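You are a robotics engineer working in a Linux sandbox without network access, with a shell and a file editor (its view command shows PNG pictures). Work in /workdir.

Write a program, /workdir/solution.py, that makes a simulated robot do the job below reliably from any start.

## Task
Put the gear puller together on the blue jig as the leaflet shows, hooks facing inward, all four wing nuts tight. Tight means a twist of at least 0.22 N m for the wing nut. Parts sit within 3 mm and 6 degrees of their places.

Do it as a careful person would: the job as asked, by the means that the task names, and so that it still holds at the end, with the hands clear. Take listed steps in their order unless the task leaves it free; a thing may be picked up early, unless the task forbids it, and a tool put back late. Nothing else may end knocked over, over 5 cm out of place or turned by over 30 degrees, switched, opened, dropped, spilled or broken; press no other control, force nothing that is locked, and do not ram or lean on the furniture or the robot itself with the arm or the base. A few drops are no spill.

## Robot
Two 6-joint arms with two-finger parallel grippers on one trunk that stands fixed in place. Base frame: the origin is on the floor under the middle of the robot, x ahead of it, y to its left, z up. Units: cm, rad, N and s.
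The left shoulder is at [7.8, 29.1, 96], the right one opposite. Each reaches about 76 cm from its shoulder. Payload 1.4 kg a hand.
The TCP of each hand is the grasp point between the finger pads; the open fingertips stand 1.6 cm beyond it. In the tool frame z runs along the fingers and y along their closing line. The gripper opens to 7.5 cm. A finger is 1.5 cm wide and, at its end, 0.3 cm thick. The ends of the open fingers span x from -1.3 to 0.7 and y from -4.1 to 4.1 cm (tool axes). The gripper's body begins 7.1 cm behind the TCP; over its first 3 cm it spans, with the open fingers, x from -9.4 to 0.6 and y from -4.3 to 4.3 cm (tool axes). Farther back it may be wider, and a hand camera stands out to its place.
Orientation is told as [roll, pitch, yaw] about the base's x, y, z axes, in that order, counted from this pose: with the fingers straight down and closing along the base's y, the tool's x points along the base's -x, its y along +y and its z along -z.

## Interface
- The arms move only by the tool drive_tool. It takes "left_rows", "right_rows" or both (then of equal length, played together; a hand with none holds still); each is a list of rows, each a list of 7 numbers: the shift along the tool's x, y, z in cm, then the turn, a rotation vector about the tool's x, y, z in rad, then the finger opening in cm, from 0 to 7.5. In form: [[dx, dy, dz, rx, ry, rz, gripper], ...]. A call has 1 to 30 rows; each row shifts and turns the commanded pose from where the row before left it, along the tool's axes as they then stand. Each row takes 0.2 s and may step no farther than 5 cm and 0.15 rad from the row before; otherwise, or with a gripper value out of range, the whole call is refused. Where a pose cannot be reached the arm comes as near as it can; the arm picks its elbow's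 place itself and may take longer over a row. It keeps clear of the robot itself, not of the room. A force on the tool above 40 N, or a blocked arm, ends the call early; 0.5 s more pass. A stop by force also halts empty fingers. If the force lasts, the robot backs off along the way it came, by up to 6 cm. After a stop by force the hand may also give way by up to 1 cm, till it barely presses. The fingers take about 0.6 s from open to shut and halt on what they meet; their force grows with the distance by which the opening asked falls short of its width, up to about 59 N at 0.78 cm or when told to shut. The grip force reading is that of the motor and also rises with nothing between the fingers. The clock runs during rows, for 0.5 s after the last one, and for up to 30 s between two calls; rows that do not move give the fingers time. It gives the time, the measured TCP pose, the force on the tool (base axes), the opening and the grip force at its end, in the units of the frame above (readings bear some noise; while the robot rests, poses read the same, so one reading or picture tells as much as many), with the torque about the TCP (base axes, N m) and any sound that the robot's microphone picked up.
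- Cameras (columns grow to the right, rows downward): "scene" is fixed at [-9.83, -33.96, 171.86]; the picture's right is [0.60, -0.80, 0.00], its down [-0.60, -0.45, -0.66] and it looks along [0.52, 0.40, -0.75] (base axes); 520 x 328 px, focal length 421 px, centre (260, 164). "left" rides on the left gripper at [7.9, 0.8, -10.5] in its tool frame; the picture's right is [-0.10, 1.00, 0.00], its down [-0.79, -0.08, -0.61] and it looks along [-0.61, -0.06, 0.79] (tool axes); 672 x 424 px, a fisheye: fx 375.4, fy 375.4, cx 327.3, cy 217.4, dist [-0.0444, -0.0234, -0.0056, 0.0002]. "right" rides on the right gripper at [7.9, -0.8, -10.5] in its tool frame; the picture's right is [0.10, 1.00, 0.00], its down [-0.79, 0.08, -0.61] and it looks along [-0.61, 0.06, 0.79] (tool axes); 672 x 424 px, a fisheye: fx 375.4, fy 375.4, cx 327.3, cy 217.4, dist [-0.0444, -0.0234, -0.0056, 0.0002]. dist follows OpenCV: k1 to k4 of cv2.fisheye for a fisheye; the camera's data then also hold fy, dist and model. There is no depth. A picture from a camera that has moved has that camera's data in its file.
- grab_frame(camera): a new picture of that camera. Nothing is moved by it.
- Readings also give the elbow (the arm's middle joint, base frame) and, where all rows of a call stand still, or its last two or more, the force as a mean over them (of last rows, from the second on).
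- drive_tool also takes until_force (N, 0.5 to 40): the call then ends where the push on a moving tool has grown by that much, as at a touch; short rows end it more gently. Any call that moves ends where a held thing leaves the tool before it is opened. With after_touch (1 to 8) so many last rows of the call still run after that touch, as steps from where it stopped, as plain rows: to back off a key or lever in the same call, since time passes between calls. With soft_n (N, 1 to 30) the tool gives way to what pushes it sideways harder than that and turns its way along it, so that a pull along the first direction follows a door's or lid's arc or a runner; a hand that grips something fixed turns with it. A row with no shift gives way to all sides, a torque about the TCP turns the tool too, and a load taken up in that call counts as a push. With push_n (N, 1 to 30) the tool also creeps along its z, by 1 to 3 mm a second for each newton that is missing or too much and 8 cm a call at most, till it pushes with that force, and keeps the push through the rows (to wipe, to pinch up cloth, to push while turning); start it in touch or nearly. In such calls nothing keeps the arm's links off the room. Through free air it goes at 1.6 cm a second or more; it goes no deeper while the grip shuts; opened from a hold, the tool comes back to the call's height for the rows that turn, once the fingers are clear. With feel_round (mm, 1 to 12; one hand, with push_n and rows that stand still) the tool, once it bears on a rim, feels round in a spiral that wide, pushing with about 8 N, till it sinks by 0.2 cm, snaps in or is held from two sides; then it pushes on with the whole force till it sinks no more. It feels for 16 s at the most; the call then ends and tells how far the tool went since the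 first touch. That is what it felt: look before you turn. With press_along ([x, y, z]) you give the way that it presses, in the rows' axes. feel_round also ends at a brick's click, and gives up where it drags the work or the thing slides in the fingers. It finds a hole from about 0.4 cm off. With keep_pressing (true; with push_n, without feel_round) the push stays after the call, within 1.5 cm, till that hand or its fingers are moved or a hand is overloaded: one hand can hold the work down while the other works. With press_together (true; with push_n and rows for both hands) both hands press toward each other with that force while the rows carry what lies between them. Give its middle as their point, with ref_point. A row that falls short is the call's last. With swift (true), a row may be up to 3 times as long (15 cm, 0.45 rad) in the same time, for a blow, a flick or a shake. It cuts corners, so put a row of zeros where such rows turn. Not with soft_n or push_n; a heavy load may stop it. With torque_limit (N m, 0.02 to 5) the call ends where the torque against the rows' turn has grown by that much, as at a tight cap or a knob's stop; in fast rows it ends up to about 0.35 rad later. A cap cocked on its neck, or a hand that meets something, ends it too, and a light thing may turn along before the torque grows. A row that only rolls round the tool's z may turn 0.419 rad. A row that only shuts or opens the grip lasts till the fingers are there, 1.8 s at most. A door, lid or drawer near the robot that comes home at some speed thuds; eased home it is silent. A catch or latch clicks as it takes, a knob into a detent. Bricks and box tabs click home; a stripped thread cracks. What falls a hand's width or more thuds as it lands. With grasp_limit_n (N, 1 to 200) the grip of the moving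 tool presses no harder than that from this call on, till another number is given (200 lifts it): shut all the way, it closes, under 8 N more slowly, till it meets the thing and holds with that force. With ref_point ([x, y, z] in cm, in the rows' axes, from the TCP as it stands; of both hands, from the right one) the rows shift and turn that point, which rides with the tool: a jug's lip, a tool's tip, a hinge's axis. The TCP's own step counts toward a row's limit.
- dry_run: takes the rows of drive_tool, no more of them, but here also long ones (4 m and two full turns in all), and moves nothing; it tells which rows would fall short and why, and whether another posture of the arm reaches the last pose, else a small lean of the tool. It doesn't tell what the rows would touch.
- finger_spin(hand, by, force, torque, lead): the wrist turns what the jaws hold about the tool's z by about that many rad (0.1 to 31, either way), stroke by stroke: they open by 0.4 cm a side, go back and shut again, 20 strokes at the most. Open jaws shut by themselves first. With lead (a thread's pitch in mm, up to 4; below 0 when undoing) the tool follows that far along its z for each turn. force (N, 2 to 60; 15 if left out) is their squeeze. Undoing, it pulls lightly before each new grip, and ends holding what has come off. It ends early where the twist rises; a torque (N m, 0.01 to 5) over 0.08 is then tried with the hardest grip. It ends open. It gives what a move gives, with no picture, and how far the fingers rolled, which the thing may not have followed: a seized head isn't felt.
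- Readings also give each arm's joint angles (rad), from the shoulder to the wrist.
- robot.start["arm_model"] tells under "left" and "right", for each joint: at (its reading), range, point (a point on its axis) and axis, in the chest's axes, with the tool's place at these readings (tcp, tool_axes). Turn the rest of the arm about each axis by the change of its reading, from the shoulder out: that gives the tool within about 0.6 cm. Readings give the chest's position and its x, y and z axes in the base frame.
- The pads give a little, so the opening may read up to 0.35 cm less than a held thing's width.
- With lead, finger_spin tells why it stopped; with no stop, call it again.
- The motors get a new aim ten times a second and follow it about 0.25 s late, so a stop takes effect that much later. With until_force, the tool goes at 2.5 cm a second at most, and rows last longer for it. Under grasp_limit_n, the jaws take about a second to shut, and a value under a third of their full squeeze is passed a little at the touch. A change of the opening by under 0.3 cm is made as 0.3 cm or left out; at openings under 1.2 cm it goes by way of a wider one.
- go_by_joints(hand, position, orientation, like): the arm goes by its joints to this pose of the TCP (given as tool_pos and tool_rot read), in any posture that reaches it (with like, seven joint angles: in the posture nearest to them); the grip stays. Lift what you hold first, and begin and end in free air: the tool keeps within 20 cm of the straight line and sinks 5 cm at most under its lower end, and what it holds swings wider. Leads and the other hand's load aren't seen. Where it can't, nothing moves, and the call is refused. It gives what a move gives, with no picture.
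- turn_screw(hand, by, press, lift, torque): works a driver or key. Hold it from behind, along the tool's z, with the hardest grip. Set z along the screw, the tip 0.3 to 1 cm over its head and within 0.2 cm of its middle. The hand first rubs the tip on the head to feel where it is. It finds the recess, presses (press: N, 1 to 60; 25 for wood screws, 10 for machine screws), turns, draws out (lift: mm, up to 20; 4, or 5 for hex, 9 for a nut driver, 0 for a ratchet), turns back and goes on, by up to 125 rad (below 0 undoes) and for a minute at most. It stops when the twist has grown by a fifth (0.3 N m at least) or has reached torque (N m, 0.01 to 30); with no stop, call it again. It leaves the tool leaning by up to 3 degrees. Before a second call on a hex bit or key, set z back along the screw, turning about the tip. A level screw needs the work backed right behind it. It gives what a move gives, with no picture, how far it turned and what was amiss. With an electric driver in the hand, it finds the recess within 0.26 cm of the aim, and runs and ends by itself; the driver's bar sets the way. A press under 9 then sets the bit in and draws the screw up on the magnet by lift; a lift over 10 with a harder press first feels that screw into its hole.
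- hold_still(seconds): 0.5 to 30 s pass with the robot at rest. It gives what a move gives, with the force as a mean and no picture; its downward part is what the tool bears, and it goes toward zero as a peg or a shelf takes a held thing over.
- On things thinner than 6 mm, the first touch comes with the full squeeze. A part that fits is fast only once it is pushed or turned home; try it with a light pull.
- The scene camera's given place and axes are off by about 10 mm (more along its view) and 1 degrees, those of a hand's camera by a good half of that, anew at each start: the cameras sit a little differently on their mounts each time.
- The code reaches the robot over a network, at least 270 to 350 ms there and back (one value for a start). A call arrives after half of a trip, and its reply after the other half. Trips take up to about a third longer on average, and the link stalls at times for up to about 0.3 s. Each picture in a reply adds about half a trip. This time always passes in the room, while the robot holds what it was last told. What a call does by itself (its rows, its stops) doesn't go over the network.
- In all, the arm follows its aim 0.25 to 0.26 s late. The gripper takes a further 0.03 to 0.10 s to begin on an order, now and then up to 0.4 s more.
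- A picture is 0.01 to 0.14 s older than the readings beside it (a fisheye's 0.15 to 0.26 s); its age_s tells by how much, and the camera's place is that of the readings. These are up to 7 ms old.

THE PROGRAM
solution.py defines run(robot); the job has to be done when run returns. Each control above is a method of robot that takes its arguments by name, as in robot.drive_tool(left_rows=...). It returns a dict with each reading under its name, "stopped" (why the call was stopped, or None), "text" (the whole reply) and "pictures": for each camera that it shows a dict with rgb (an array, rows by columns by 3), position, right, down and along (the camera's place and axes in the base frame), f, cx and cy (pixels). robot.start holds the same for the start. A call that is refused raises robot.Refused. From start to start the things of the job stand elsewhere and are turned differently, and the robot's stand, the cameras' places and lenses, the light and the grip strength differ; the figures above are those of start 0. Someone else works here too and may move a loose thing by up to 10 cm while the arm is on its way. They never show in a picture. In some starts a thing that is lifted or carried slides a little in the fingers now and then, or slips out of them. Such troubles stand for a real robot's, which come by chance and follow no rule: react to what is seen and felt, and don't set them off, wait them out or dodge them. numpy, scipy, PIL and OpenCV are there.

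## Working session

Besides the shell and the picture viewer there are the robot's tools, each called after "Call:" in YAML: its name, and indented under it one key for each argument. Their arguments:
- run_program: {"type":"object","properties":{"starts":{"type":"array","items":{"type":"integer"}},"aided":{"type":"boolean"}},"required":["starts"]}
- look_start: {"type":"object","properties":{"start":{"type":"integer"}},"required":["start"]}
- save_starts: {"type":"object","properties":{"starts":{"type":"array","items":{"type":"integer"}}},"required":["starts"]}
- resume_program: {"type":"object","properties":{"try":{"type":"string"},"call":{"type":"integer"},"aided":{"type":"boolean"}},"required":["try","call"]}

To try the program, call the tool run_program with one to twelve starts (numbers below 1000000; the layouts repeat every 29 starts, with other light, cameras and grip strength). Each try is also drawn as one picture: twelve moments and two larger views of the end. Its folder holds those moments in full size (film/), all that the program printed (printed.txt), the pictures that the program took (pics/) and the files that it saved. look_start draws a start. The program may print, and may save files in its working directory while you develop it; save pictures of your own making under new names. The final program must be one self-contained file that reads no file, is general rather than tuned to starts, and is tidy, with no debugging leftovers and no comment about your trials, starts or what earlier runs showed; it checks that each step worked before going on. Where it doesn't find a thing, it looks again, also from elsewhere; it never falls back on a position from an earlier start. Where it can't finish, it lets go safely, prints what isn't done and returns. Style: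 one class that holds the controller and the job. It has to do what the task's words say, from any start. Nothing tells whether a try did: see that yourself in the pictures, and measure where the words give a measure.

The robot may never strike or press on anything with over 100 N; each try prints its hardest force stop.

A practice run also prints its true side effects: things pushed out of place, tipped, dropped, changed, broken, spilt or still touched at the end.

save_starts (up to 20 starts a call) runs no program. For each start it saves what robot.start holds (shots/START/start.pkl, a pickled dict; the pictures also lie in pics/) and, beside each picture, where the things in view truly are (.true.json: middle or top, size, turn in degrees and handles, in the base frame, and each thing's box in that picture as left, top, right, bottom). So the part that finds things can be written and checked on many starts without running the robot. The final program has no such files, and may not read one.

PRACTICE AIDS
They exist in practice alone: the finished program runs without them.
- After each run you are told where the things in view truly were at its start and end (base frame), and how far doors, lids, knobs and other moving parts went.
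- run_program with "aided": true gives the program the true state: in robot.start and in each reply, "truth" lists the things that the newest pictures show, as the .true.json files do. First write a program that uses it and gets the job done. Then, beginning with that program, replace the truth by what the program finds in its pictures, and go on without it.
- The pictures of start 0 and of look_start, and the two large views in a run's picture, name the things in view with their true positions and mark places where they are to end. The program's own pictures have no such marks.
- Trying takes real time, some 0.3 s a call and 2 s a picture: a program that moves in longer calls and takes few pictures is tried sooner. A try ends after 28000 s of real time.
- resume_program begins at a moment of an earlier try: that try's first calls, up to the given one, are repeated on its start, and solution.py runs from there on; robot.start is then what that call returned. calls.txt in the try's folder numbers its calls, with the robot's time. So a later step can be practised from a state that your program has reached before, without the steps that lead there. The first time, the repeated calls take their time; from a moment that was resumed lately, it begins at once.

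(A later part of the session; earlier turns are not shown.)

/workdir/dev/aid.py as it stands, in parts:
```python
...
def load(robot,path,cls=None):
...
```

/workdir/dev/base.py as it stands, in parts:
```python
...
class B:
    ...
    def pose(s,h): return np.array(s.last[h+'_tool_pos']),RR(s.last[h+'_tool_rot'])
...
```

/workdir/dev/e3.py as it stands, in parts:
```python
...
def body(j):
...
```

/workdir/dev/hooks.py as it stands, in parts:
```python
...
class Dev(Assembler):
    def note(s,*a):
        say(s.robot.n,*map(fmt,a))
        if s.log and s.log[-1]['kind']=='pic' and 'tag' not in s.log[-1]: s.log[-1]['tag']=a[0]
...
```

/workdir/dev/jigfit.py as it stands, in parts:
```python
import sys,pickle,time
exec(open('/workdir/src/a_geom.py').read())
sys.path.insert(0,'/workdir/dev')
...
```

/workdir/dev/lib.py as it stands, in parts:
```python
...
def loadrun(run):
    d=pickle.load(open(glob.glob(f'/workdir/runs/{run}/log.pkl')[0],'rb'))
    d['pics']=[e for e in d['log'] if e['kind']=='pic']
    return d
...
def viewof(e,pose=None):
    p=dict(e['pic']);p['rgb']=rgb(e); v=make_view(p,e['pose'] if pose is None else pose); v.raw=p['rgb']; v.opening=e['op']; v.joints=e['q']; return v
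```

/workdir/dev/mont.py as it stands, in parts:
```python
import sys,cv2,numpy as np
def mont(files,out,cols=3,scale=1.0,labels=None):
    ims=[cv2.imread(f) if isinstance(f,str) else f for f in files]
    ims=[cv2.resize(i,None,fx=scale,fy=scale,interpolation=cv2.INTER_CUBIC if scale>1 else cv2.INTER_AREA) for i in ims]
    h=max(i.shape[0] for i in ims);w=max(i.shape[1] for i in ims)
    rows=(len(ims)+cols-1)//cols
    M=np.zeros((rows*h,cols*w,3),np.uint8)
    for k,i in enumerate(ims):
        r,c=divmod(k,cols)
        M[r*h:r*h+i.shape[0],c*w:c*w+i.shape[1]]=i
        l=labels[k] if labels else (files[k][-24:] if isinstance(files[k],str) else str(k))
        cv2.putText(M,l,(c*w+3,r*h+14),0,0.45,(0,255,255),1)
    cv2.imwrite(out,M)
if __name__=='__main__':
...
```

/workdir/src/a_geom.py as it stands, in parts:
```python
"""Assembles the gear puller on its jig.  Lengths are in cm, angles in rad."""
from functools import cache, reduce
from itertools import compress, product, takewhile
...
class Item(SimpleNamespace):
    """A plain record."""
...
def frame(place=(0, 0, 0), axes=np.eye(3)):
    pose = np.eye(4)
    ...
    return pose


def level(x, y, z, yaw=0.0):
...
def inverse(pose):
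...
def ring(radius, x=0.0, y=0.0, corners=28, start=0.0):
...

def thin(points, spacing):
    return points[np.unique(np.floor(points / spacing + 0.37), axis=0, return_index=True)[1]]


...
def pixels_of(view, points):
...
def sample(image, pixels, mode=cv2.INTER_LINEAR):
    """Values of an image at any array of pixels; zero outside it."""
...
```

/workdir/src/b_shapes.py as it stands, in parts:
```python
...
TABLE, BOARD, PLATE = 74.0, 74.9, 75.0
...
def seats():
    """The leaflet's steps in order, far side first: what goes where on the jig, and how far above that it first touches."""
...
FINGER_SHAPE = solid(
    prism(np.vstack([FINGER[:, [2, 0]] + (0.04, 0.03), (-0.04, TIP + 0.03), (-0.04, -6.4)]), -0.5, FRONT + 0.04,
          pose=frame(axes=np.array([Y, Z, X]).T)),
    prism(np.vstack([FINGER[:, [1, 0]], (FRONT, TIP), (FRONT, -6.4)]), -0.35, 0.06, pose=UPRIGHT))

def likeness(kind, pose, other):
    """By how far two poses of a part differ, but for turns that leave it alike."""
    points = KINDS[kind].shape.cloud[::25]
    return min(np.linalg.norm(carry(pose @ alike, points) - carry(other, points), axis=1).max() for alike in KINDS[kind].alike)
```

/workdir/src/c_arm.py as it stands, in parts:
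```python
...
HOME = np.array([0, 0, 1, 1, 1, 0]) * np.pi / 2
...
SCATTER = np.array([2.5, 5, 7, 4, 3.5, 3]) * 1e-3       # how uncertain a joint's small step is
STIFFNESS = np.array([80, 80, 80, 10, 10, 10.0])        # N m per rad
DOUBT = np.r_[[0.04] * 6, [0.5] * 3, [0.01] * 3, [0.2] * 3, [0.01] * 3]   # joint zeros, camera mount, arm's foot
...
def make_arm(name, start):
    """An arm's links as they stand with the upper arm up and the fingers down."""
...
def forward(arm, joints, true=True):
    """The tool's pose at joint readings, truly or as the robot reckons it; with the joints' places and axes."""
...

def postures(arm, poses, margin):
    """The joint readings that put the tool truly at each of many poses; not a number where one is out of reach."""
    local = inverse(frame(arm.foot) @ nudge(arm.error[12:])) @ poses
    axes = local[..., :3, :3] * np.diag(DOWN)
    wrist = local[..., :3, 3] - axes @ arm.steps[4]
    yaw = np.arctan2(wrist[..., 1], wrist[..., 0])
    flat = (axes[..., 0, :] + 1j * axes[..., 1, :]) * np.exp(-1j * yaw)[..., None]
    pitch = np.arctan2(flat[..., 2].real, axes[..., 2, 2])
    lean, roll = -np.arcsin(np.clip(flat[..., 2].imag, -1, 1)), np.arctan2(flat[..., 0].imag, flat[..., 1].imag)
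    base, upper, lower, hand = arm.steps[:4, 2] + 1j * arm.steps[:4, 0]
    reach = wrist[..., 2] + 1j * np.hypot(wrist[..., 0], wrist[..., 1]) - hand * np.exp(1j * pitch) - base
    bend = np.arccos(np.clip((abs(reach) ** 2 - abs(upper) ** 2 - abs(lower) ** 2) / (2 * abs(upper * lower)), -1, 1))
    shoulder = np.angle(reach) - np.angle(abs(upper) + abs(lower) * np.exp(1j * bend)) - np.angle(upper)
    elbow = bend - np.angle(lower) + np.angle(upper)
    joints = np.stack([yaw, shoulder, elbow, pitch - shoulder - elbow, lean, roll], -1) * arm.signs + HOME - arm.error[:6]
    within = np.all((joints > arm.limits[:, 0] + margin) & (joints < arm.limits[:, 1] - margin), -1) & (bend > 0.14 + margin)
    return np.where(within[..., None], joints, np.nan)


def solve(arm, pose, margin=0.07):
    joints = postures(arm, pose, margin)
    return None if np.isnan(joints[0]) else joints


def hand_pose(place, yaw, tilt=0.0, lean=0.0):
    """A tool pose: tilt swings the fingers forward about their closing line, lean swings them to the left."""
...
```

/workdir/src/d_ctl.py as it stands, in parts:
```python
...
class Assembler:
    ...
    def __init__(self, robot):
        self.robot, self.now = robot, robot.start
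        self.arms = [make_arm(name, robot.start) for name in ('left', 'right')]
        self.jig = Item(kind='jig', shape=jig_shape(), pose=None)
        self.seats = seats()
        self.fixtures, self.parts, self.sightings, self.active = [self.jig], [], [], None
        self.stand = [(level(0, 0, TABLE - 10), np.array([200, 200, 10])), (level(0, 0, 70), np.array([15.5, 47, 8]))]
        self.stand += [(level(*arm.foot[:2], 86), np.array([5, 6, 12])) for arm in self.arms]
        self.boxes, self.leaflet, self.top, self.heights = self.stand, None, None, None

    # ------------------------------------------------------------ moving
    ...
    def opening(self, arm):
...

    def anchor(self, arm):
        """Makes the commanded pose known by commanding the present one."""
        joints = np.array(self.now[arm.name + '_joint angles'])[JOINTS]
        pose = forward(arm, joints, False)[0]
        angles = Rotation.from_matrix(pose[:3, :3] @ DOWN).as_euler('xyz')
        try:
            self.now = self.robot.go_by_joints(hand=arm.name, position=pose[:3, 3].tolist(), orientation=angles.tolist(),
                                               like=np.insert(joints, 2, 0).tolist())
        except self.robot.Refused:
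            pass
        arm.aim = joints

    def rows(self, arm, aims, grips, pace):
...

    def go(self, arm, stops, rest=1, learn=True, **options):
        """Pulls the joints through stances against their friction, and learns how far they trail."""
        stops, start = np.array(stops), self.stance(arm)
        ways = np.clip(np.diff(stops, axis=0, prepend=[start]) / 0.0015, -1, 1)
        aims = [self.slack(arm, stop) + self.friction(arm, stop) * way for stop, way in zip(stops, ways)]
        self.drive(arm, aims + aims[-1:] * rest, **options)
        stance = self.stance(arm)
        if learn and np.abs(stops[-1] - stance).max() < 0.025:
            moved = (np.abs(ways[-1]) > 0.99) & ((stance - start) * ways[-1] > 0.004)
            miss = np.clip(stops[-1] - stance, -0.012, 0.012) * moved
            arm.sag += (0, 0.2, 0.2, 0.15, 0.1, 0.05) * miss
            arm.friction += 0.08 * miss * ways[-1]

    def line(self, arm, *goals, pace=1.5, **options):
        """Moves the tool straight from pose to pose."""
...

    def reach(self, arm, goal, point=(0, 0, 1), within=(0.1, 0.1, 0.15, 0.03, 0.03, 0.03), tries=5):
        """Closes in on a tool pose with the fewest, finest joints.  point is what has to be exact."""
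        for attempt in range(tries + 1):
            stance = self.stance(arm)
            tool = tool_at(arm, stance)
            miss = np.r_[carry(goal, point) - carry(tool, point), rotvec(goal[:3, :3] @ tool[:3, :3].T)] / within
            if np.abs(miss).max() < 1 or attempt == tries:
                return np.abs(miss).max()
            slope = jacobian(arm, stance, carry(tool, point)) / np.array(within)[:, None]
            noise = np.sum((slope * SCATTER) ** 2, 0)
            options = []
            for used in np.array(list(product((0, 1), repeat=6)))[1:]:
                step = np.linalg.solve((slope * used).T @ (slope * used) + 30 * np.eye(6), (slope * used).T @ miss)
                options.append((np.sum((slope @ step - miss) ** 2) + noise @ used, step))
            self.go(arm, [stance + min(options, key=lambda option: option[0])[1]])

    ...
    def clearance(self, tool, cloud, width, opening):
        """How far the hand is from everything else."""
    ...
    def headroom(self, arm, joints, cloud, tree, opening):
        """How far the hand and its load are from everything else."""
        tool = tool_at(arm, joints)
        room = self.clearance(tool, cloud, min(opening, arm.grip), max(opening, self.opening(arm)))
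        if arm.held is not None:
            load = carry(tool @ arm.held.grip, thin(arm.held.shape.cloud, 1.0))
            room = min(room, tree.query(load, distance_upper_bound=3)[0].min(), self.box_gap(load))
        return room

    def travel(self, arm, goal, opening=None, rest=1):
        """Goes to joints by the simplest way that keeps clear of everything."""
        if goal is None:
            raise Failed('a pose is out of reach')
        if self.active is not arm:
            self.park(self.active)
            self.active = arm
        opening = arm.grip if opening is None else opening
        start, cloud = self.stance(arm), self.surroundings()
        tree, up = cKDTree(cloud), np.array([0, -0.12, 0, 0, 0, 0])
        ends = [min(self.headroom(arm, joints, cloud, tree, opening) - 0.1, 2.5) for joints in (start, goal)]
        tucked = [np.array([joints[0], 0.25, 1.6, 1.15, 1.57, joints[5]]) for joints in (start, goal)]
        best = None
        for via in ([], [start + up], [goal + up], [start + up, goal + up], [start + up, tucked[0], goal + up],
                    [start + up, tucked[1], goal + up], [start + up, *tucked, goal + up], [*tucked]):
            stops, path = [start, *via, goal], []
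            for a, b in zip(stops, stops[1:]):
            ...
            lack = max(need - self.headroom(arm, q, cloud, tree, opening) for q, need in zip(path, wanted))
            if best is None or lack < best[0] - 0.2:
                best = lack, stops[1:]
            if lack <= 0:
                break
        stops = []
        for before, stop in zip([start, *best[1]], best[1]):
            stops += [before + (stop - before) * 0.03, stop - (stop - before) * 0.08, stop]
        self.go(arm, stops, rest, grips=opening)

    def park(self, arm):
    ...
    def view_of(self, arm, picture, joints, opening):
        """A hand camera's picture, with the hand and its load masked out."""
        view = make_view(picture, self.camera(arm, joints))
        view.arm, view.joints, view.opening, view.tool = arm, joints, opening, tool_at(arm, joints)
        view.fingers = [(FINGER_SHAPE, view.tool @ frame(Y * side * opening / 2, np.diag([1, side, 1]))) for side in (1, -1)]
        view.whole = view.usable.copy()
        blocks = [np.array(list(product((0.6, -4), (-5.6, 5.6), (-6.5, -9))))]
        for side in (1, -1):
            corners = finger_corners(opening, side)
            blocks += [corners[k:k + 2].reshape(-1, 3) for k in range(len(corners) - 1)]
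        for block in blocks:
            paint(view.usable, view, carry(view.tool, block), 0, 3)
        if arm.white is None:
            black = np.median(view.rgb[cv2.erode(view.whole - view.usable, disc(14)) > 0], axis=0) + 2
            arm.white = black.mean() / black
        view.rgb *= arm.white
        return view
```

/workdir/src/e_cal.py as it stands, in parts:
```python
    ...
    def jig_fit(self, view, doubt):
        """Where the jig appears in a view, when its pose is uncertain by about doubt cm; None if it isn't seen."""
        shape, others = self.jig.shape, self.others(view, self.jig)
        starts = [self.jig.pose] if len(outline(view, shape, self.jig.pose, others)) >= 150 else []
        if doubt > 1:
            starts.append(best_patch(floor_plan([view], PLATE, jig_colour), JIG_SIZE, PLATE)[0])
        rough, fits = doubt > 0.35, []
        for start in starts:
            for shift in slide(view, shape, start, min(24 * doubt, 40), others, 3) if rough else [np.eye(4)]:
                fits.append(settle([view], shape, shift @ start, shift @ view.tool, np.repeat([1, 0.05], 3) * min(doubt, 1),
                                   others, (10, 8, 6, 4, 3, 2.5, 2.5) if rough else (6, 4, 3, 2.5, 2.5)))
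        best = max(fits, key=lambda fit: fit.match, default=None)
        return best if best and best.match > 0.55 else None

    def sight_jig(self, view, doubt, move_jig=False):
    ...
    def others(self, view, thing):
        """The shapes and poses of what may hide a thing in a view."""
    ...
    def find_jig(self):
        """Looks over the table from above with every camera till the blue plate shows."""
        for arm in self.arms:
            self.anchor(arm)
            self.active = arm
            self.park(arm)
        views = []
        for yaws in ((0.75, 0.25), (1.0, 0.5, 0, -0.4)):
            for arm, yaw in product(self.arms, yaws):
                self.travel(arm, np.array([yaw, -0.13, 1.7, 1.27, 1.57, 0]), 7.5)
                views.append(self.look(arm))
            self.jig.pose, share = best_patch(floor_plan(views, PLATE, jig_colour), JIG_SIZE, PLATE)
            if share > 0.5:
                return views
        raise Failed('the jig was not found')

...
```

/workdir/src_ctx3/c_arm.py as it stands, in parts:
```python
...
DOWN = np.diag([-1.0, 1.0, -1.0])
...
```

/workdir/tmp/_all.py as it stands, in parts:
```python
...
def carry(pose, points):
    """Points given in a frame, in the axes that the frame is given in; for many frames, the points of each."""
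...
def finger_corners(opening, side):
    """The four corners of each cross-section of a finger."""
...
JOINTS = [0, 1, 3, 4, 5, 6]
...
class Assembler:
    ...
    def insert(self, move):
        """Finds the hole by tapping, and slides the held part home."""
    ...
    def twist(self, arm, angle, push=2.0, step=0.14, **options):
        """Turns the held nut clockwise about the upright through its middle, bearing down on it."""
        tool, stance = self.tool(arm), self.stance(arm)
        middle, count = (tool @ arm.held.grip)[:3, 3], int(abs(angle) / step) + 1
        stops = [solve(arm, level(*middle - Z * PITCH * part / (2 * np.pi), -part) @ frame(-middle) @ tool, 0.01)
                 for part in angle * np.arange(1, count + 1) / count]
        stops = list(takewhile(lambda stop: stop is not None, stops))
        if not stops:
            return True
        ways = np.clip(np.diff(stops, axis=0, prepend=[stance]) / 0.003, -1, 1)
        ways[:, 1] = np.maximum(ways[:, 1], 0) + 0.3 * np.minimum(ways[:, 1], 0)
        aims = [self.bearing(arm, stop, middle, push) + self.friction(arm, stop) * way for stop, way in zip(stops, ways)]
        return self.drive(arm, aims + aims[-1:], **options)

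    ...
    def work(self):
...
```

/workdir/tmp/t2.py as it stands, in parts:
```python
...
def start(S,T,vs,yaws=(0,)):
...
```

View /workdir/tmp/a.png

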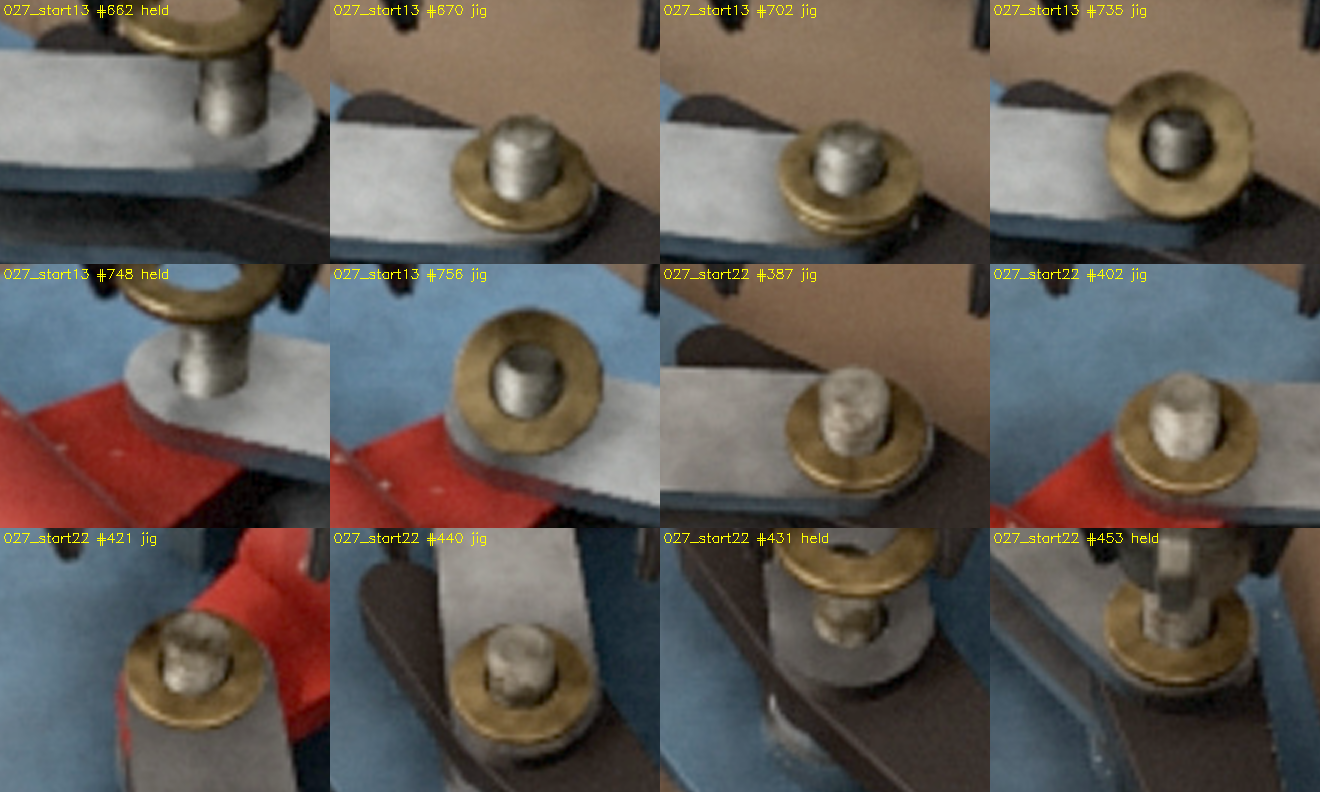

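```bash
cd /workdir; cp -r src src_ctx5; python3 - <<'EOF'
import re
p='src/c_arm.py'; s=open(p).read()
s=s.replace('''def postures(arm, poses, margin):
    """The joint readings that put the tool truly at each of many poses; not a number where one is out of reach."""''','''def reckoned(arm, joints):
    """The tool's poses, as the robot reckons them, at many joint readings."""
    angles = (joints - HOME) * arm.signs
    pitches = np.cumsum(angles[:, :4] * (0, 1, 1, 1), 1)
    reach = np.exp(1j * pitches) @ (arm.steps[:4, 2] + 1j * arm.steps[:4, 0])
    axes = (Rotation.from_euler('ZYX', np.c_[angles[:, 0], pitches[:, 3], angles[:, 4]]) * Rotation.from_rotvec(angles[:, 5:] * Z)).as_matrix()
    poses = np.tile(np.eye(4), (len(joints), 1, 1))
    poses[:, :3, :3] = axes @ DOWN
    poses[:, :3, 3] = arm.foot + np.c_[reach.imag * np.cos(angles[:, 0]), reach.imag * np.sin(angles[:, 0]), reach.real] + axes @ arm.steps[4]
    return poses


def body_gap(arm, joints):
    """How far the hand stays outside the room that the robot keeps round its own plate and the arm's foot."""
    points = carry(reckoned(arm, joints), HULL)
    plate = np.max(np.abs(points - PLINTH[0]) - PLINTH[1], -1)
    foot = np.maximum(np.linalg.norm((points - arm.foot)[..., :2], axis=-1) - 7, points[..., 2] - 101)
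    return np.minimum(plate, foot).min(-1)


def postures(arm, poses, margin):
    """The joint readings that put the tool truly at each of many poses; not a number where one is out of reach."""''')
s=s.replace('''def solve(arm, pose, margin=0.07):
    joints = postures(arm, pose, margin)
    return None if np.isnan(joints[0]) else joints
''','''def solve(arm, pose, margin=0.07):
    joints = postures(arm, pose, margin)
    return None if np.isnan(joints[0]) or pose[0, 3] < 38 and body_gap(arm, joints[None])[0] < 12 * margin - 0.7 else joints
''')
s=s.replace('''STIFFNESS = ''','''PLINTH = np.array([(0, 0, 82.9), (17.4, 44, 3.6)])      # the middle and the half sizes of the room kept round the robot's plate
HULL = np.vstack([finger_corners(4, 1).reshape(-1, 3), finger_corners(4, -1).reshape(-1, 3),
                  list(product((0, -4.4, -8.6), (-5.6, 5.6), (-4.8, -8))), list(product((7.6, 9), (-1.2, 1.2), (-11.2, -12.6)))])
STIFFNESS = ''')
open(p,'w').write(s)
EOF
cat > dev/body5.py <<'EOF'
exec(open('/workdir/dev/lib.py').read())
L,F=pickle.load(open('/workdir/tmp/body.pkl','rb'))
st=pickle.load(open('/workdir/shots/22/start.pkl','rb')); A={h:make_arm(h,st) for h in ('left','right')}
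def g(d):
    T=hand_pose((d['x'],d['y'],d['z']),d['yaw'],d['tilt'],d['lean']); a=A[d['h']]; q=postures(a,T,-1)
    assert np.abs(reckoned(a,q[None])[0]-forward(a,q,False)[0]).max()<1e-6
    return body_gap(a,q[None])[0]
G=np.array([g(d) for d in L]); low=np.array([d['z']<80 for d in L]); neg=np.array([d['tilt']<0 for d in L])
for n,m in (('low',low),('low neg',low&neg),('high',~low)): print(n,m.sum(),np.percentile(G[m],[0,2,10,50,90,98,100]))
for k in np.argsort(-G)[:10]: d=L[k]; print('%.2f'%G[k],d['h'],'y %.1f z %.1f yaw %.2f tilt %.2f lean %.2f op %.1f x %.1f'%(d['y'],d['z'],d['yaw'],d['tilt'],d['lean'],d['op'],d['x']))
for k in np.argsort(-G*low)[:10]: d=L[k]; print('%.2f'%G[k],d['h'],'y %.1f z %.1f yaw %.2f tilt %.2f lean %.2f op %.1f x %.1f'%(d['y'],d['z'],d['yaw'],d['tilt'],d['lean'],d['op'],d['x']))
EOF
python3 dev/body5.py
```

```text
low 537 [-2.095 -1.388 -0.86  -0.286  0.066  0.286  0.973]
low neg 240 [-2.095 -1.377 -0.623 -0.282 -0.075  0.19   0.973]
high 142 [-2.354 -1.749 -0.955 -0.149  0.558  0.838  1.247]
1.25 left y 46.0 z 83.8 yaw 0.66 tilt 0.59 lean -0.18 op 2.5 x 21.9
0.98 right y -30.1 z 84.6 yaw -0.05 tilt 0.18 lean 0.00 op 2.5 x 25.1
0.97 left y 53.6 z 75.3 yaw -0.94 tilt -0.36 lean 0.43 op 2.5 x 17.9
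0.92 left y 43.3 z 77.4 yaw 2.36 tilt 0.08 lean 0.00 op 2.5 x 25.2
0.84 right y -25.4 z 87.2 yaw 1.42 tilt 0.33 lean 0.00 op 2.5 x 20.6
0.84 right y -26.6 z 82.7 yaw -0.12 tilt -0.05 lean 0.00 op 5.4 x 21.6
0.80 right y -36.4 z 83.8 yaw 1.57 tilt 0.34 lean 0.29 op 5.4 x 20.9
0.78 left y 29.2 z 82.3 yaw 0.02 tilt 0.04 lean 0.00 op 2.5 x 23.2
0.76 right y -40.9 z 86.4 yaw -0.45 tilt 0.16 lean -0.32 op 2.5 x 21.4
0.75 left y 30.2 z 83.4 yaw 1.40 tilt 0.13 lean 0.30 op 5.4 x 20.9
0.97 left y 53.6 z 75.3 yaw -0.94 tilt -0.36 lean 0.43 op 2.5 x 17.9
0.92 left y 43.3 z 77.4 yaw 2.36 tilt 0.08 lean 0.00 op 2.5 x 25.2
0.55 right y -48.8 z 75.5 yaw 0.62 tilt -0.19 lean 0.19 op 2.5 x 17.4
0.54 right y -47.0 z 77.0 yaw 0.41 tilt 0.31 lean 0.41 op 5.4 x 16.9
0.41 right y -48.4 z 75.5 yaw 0.54 tilt 0.36 lean 0.00 op 2.5 x 20.0
0.38 right y -44.4 z 77.0 yaw -2.31 tilt 0.31 lean 0.00 op 2.5 x 23.8
0.35 right y -51.1 z 77.0 yaw -0.73 tilt 0.26 lean 0.00 op 5.4 x 25.7
0.35 right y -45.1 z 75.5 yaw -2.00 tilt 0.16 lean 0.37 op 5.4 x 24.9
0.33 right y -43.6 z 76.0 yaw -2.25 tilt 0.42 lean 0.00 op 2.5 x 24.1
0.31 right y -52.1 z 79.6 yaw 0.43 tilt -0.29 lean 0.00 op 5.4 x 12.1
```

```bash
cd /workdir; python3 - <<'EOF'
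def sub(p,*pairs):
    s=open(p).read()
    for a,b in zip(pairs[::2],pairs[1::2]):
        assert s.count(a)==1,(p,a,s.count(a))
        s=s.replace(a,b)
    open(p,'w').write(s)
open('dev/sub.py','w').write('''def sub(p,*pairs):
    s=open(p).read()
    for a,b in zip(pairs[::2],pairs[1::2]):
        assert s.count(a)==1,(p,a,s.count(a))
        s=s.replace(a,b)
    open(p,'w').write(s)
''')
sub('src/a_geom.py','from functools import','from contextlib import suppress\nfrom functools import',
'''def thin(points, spacing):''','''def placed(part, pose):
    """A prism that is moved to a pose."""
    ways = (part.edges[:, 3:12].reshape(-1, 3) @ pose[:3, :3].T).reshape(-1, 9)
    return Item(**dict(vars(part), edges=np.c_[carry(pose, part.edges[:, :3]), ways, part.edges[:, 12:]], faces=carry(pose, part.faces),
                       corners=carry(pose, part.corners), into=part.into @ inverse(pose)))


def thin(points, spacing):''')
sub('src/d_ctl.py',
'''        self.stand = [(level(0, 0, TABLE - 10), np.array([200, 200, 10])), (level(0, 0, 70), np.array([15.5, 47, 8]))]
        self.stand += [(level(*arm.foot[:2], 86), np.array([5, 6, 12])) for arm in self.arms]
        self.boxes, self.leaflet, self.top, self.heights = self.stand, None, None, None
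''','''        self.stand = [(level(0, 0, TABLE - 10), np.array([200, 200, 10])), (level(0, 0, 81.5), np.array([15.5, 42.5, 1.7]))]
        self.stand += [(level(*arm.foot[:2], 90), np.array([4.5, 4.5, 8])) for arm in self.arms]
        self.boxes, self.leaflet, self.top, self.heights = self.stand, None, None, None
        self.landmark, self.chance = self.jig.shape, np.random.default_rng(0)
''',
'''    def anchor(self, arm):
        """Makes the commanded pose known by commanding the present one."""
        joints = np.array(self.now[arm.name + '_joint angles'])[JOINTS]
        pose = forward(arm, joints, False)[0]
        angles = Rotation.from_matrix(pose[:3, :3] @ DOWN).as_euler('xyz')
        try:
            self.now = self.robot.go_by_joints(hand=arm.name, position=pose[:3, 3].tolist(), orientation=angles.tolist(),
                                               like=np.insert(joints, 2, 0).tolist())
        except self.robot.Refused:
            pass
        arm.aim = joints
''','''    def anchor(self, arm, aim=None):
        """Makes the commanded pose known, by commanding an aim or else the present joints outright."""
        arm.aim = self.joints(arm) if aim is None else aim
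        pose = forward(arm, arm.aim, False)[0]
        angles = Rotation.from_matrix(pose[:3, :3] @ DOWN).as_euler('xyz')
        with suppress(self.robot.Refused):
            self.now = self.robot.go_by_joints(hand=arm.name, position=pose[:3, 3].tolist(), orientation=angles.tolist(),
                                               like=np.insert(arm.aim, 2, 0).tolist())
''',
'''    def reach(self, arm, goal,''','''    def lift(self, arm, height, **options):
        """Raises the tool straight up, as far as the arm can."""
        tool = self.tool(arm)
        goals = (frame(Z * rise) @ tool for rise in np.linspace(0, height, int(height / 1.4) + 2)[1:])
        if goals := list(takewhile(lambda goal: solve(arm, goal, 0.02) is not None, goals)):
            self.line(arm, *goals, **options)

    def reach(self, arm, goal,''',
'''        room = self.clearance(tool, cloud, min(opening, arm.grip), max(opening, self.opening(arm)))
''','''        room = min(self.clearance(tool, cloud, min(opening, arm.grip), max(opening, self.opening(arm))), body_gap(arm, joints[None])[0])
''',
'''    def travel(self, arm, goal, opening=None, rest=1):''','''    def travel(self, arm, goal, opening=None):''',
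'''            self.park(self.active)
            self.active = arm
        opening''','''            self.park(self.active)
            self.anchor(arm)
            self.active = arm
        opening''',
'''        self.go(arm, stops, rest, grips=opening)
''','''        self.go(arm, stops, grips=opening)

    def hover(self, arm, poses, opening=None):
        """Goes to the first of some tool poses that is in reach, ready for fine work."""
        self.travel(arm, next((joints for pose in poses if (joints := solve(arm, pose, 0.02)) is not None), None), opening)
        self.anchor(arm, arm.aim)
''',
'''    def go(self, arm, stops, rest=1, learn=True, **options):''','''    def go(self, arm, stops, learn=True, **options):''',
'''aims + aims[-1:] * rest, **options)''','''aims + aims[-1:], **options)''',
'''        view.fingers = [(FINGER_SHAPE, view.tool @ frame(Y * side * opening / 2, np.diag([1, side, 1]))) for side in (1, -1)]
''','')
sub('src/e_cal.py',
'''        shape, others = self.jig.shape, self.others(view, self.jig)
''','''        shape, others = self.landmark, self.others(view, self.jig)
''',
'''        return best if best and best.match > 0.55 else None
''','''        return best if best and best.match > 0.5 else None

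    def register(self, view):
        """Moves a view till it agrees with the jig.  Gives what leads from true poses to those that the arm takes them for."""
        fit = self.jig_fit(view, 0.2) or self.jig_fit(view, 0.5)
        slip = fit.pose @ inverse(self.jig.pose) if fit else np.eye(4)
        self.note('jig', fit and fit.match, carry(slip, carry(view.tool, Z)) - carry(view.tool, Z))
        view.pose, view.tool = inverse(slip) @ view.pose, inverse(slip) @ view.tool
        return slip
''',
'''        for arm in self.arms:
            self.anchor(arm)
            self.active = arm
            self.park(arm)
''','''        for arm in self.arms:
            self.park(arm)
''')
sub('src/b_shapes.py','''def likeness(kind''','''def fingers_in(view):
    return [(FINGER_SHAPE, view.tool @ frame(Y * side * view.opening / 2, np.diag([1, side, 1]))) for side in (1, -1)]


def likeness(kind''')
EOF
cat > dev/brass.py <<'EOF'
exec(open('/workdir/dev/lib.py').read())
for run in ('027_start13','027_start22'):
    d=loadrun(run)
    for e in d['pics']:
        if e['n'] in (670,702,735,756,387,402,421,440) and e.get('tag')=='jig':
            v=viewof(e); v.rgb*=e['white']
            for st in seats():
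                if st.kind=='washer':
                    P=e['jig']@st.pose; pts=carry(P,np.c_[ring(0.85),np.full(28,0.22)])
                    c=sample(v.rgb,pixels_of(v,pts))
                    if c.min()>0: l=np.log(c+2); print(run,e['n'],st.pose[:2,3],np.percentile(l[:,1]-l[:,2],[10,25,50,75,90]),np.percentile(l[:,0]-l[:,1],[10,50,90]))
EOF
python3 dev/brass.py
```

```text
027_start13 670 [7.8  0.12] [0.133 0.331 0.503 0.563 0.668] [0.027 0.2   0.264]
027_start13 670 [4. 6.] [-0.024 -0.021 -0.014  0.     0.078] [-0.033 -0.031  0.003]
027_start13 670 [-4.  6.] [-0.023 -0.02  -0.004  0.015  0.118] [-0.042 -0.018  0.029]
027_start13 702 [7.8  0.12] [0.106 0.285 0.454 0.592 0.65 ] [0.034 0.205 0.257]
027_start13 702 [4. 6.] [-0.024 -0.02  -0.014  0.005  0.092] [-0.036 -0.03   0.024]
027_start13 702 [-4.  6.] [-0.023 -0.02  -0.001  0.016  0.122] [-0.044 -0.029  0.047]
027_start13 735 [7.8  0.12] [0.134 0.422 0.44  0.509 0.698] [0.048 0.18  0.299]
027_start13 735 [4. 6.] [-0.022 -0.019 -0.009  0.     0.095] [-0.038 -0.03   0.007]
027_start13 735 [-4.  6.] [-0.024 -0.02   0.003  0.025  0.133] [-0.033 -0.012  0.022]
027_start13 756 [7.8  0.12] [0.166 0.451 0.494 0.511 0.531] [0.031 0.194 0.217]
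027_start13 756 [4. 6.] [0.103 0.153 0.351 0.463 0.506] [0.028 0.149 0.208]
027_start13 756 [-4.  6.] [-0.032 -0.027 -0.017  0.015  0.085] [-0.041 -0.032  0.024]
027_start22 387 [7.8  0.12] [0.032 0.252 0.401 0.547 0.65 ] [-0.02   0.146  0.206]
027_start22 387 [4. 6.] [-0.098 -0.094 -0.086 -0.061  0.051] [-0.085 -0.077 -0.022]
027_start22 387 [-4.  6.] [-0.1   -0.096 -0.089 -0.043  0.077] [-0.093 -0.075  0.009]
027_start22 402 [7.8  0.12] [0.061 0.288 0.405 0.505 0.596] [0.01  0.149 0.212]
027_start22 402 [4. 6.] [0.08  0.258 0.401 0.554 0.57 ] [-0.011  0.175  0.228]
027_start22 421 [7.8  0.12] [0.096 0.348 0.416 0.517 0.674] [0.027 0.141 0.21 ]
027_start22 421 [4. 6.] [0.039 0.283 0.408 0.568 0.598] [-0.024  0.175  0.229]
027_start22 421 [-4.  6.] [0.137 0.341 0.444 0.547 0.656] [0.044 0.156 0.205]
027_start22 440 [7.8  0.12] [0.137 0.349 0.527 0.584 0.637] [0.041 0.176 0.213]
027_start22 440 [4. 6.] [-0.105 -0.08  -0.035  0.015  0.04 ] [-0.024  0.007  0.057]
027_start22 440 [-4.  6.] [0.247 0.33  0.411 0.549 0.602] [0.059 0.145 0.2  ]
027_start22 440 [-7.8   0.12] [0.058 0.404 0.499 0.557 0.757] [-0.01   0.166  0.218]
```

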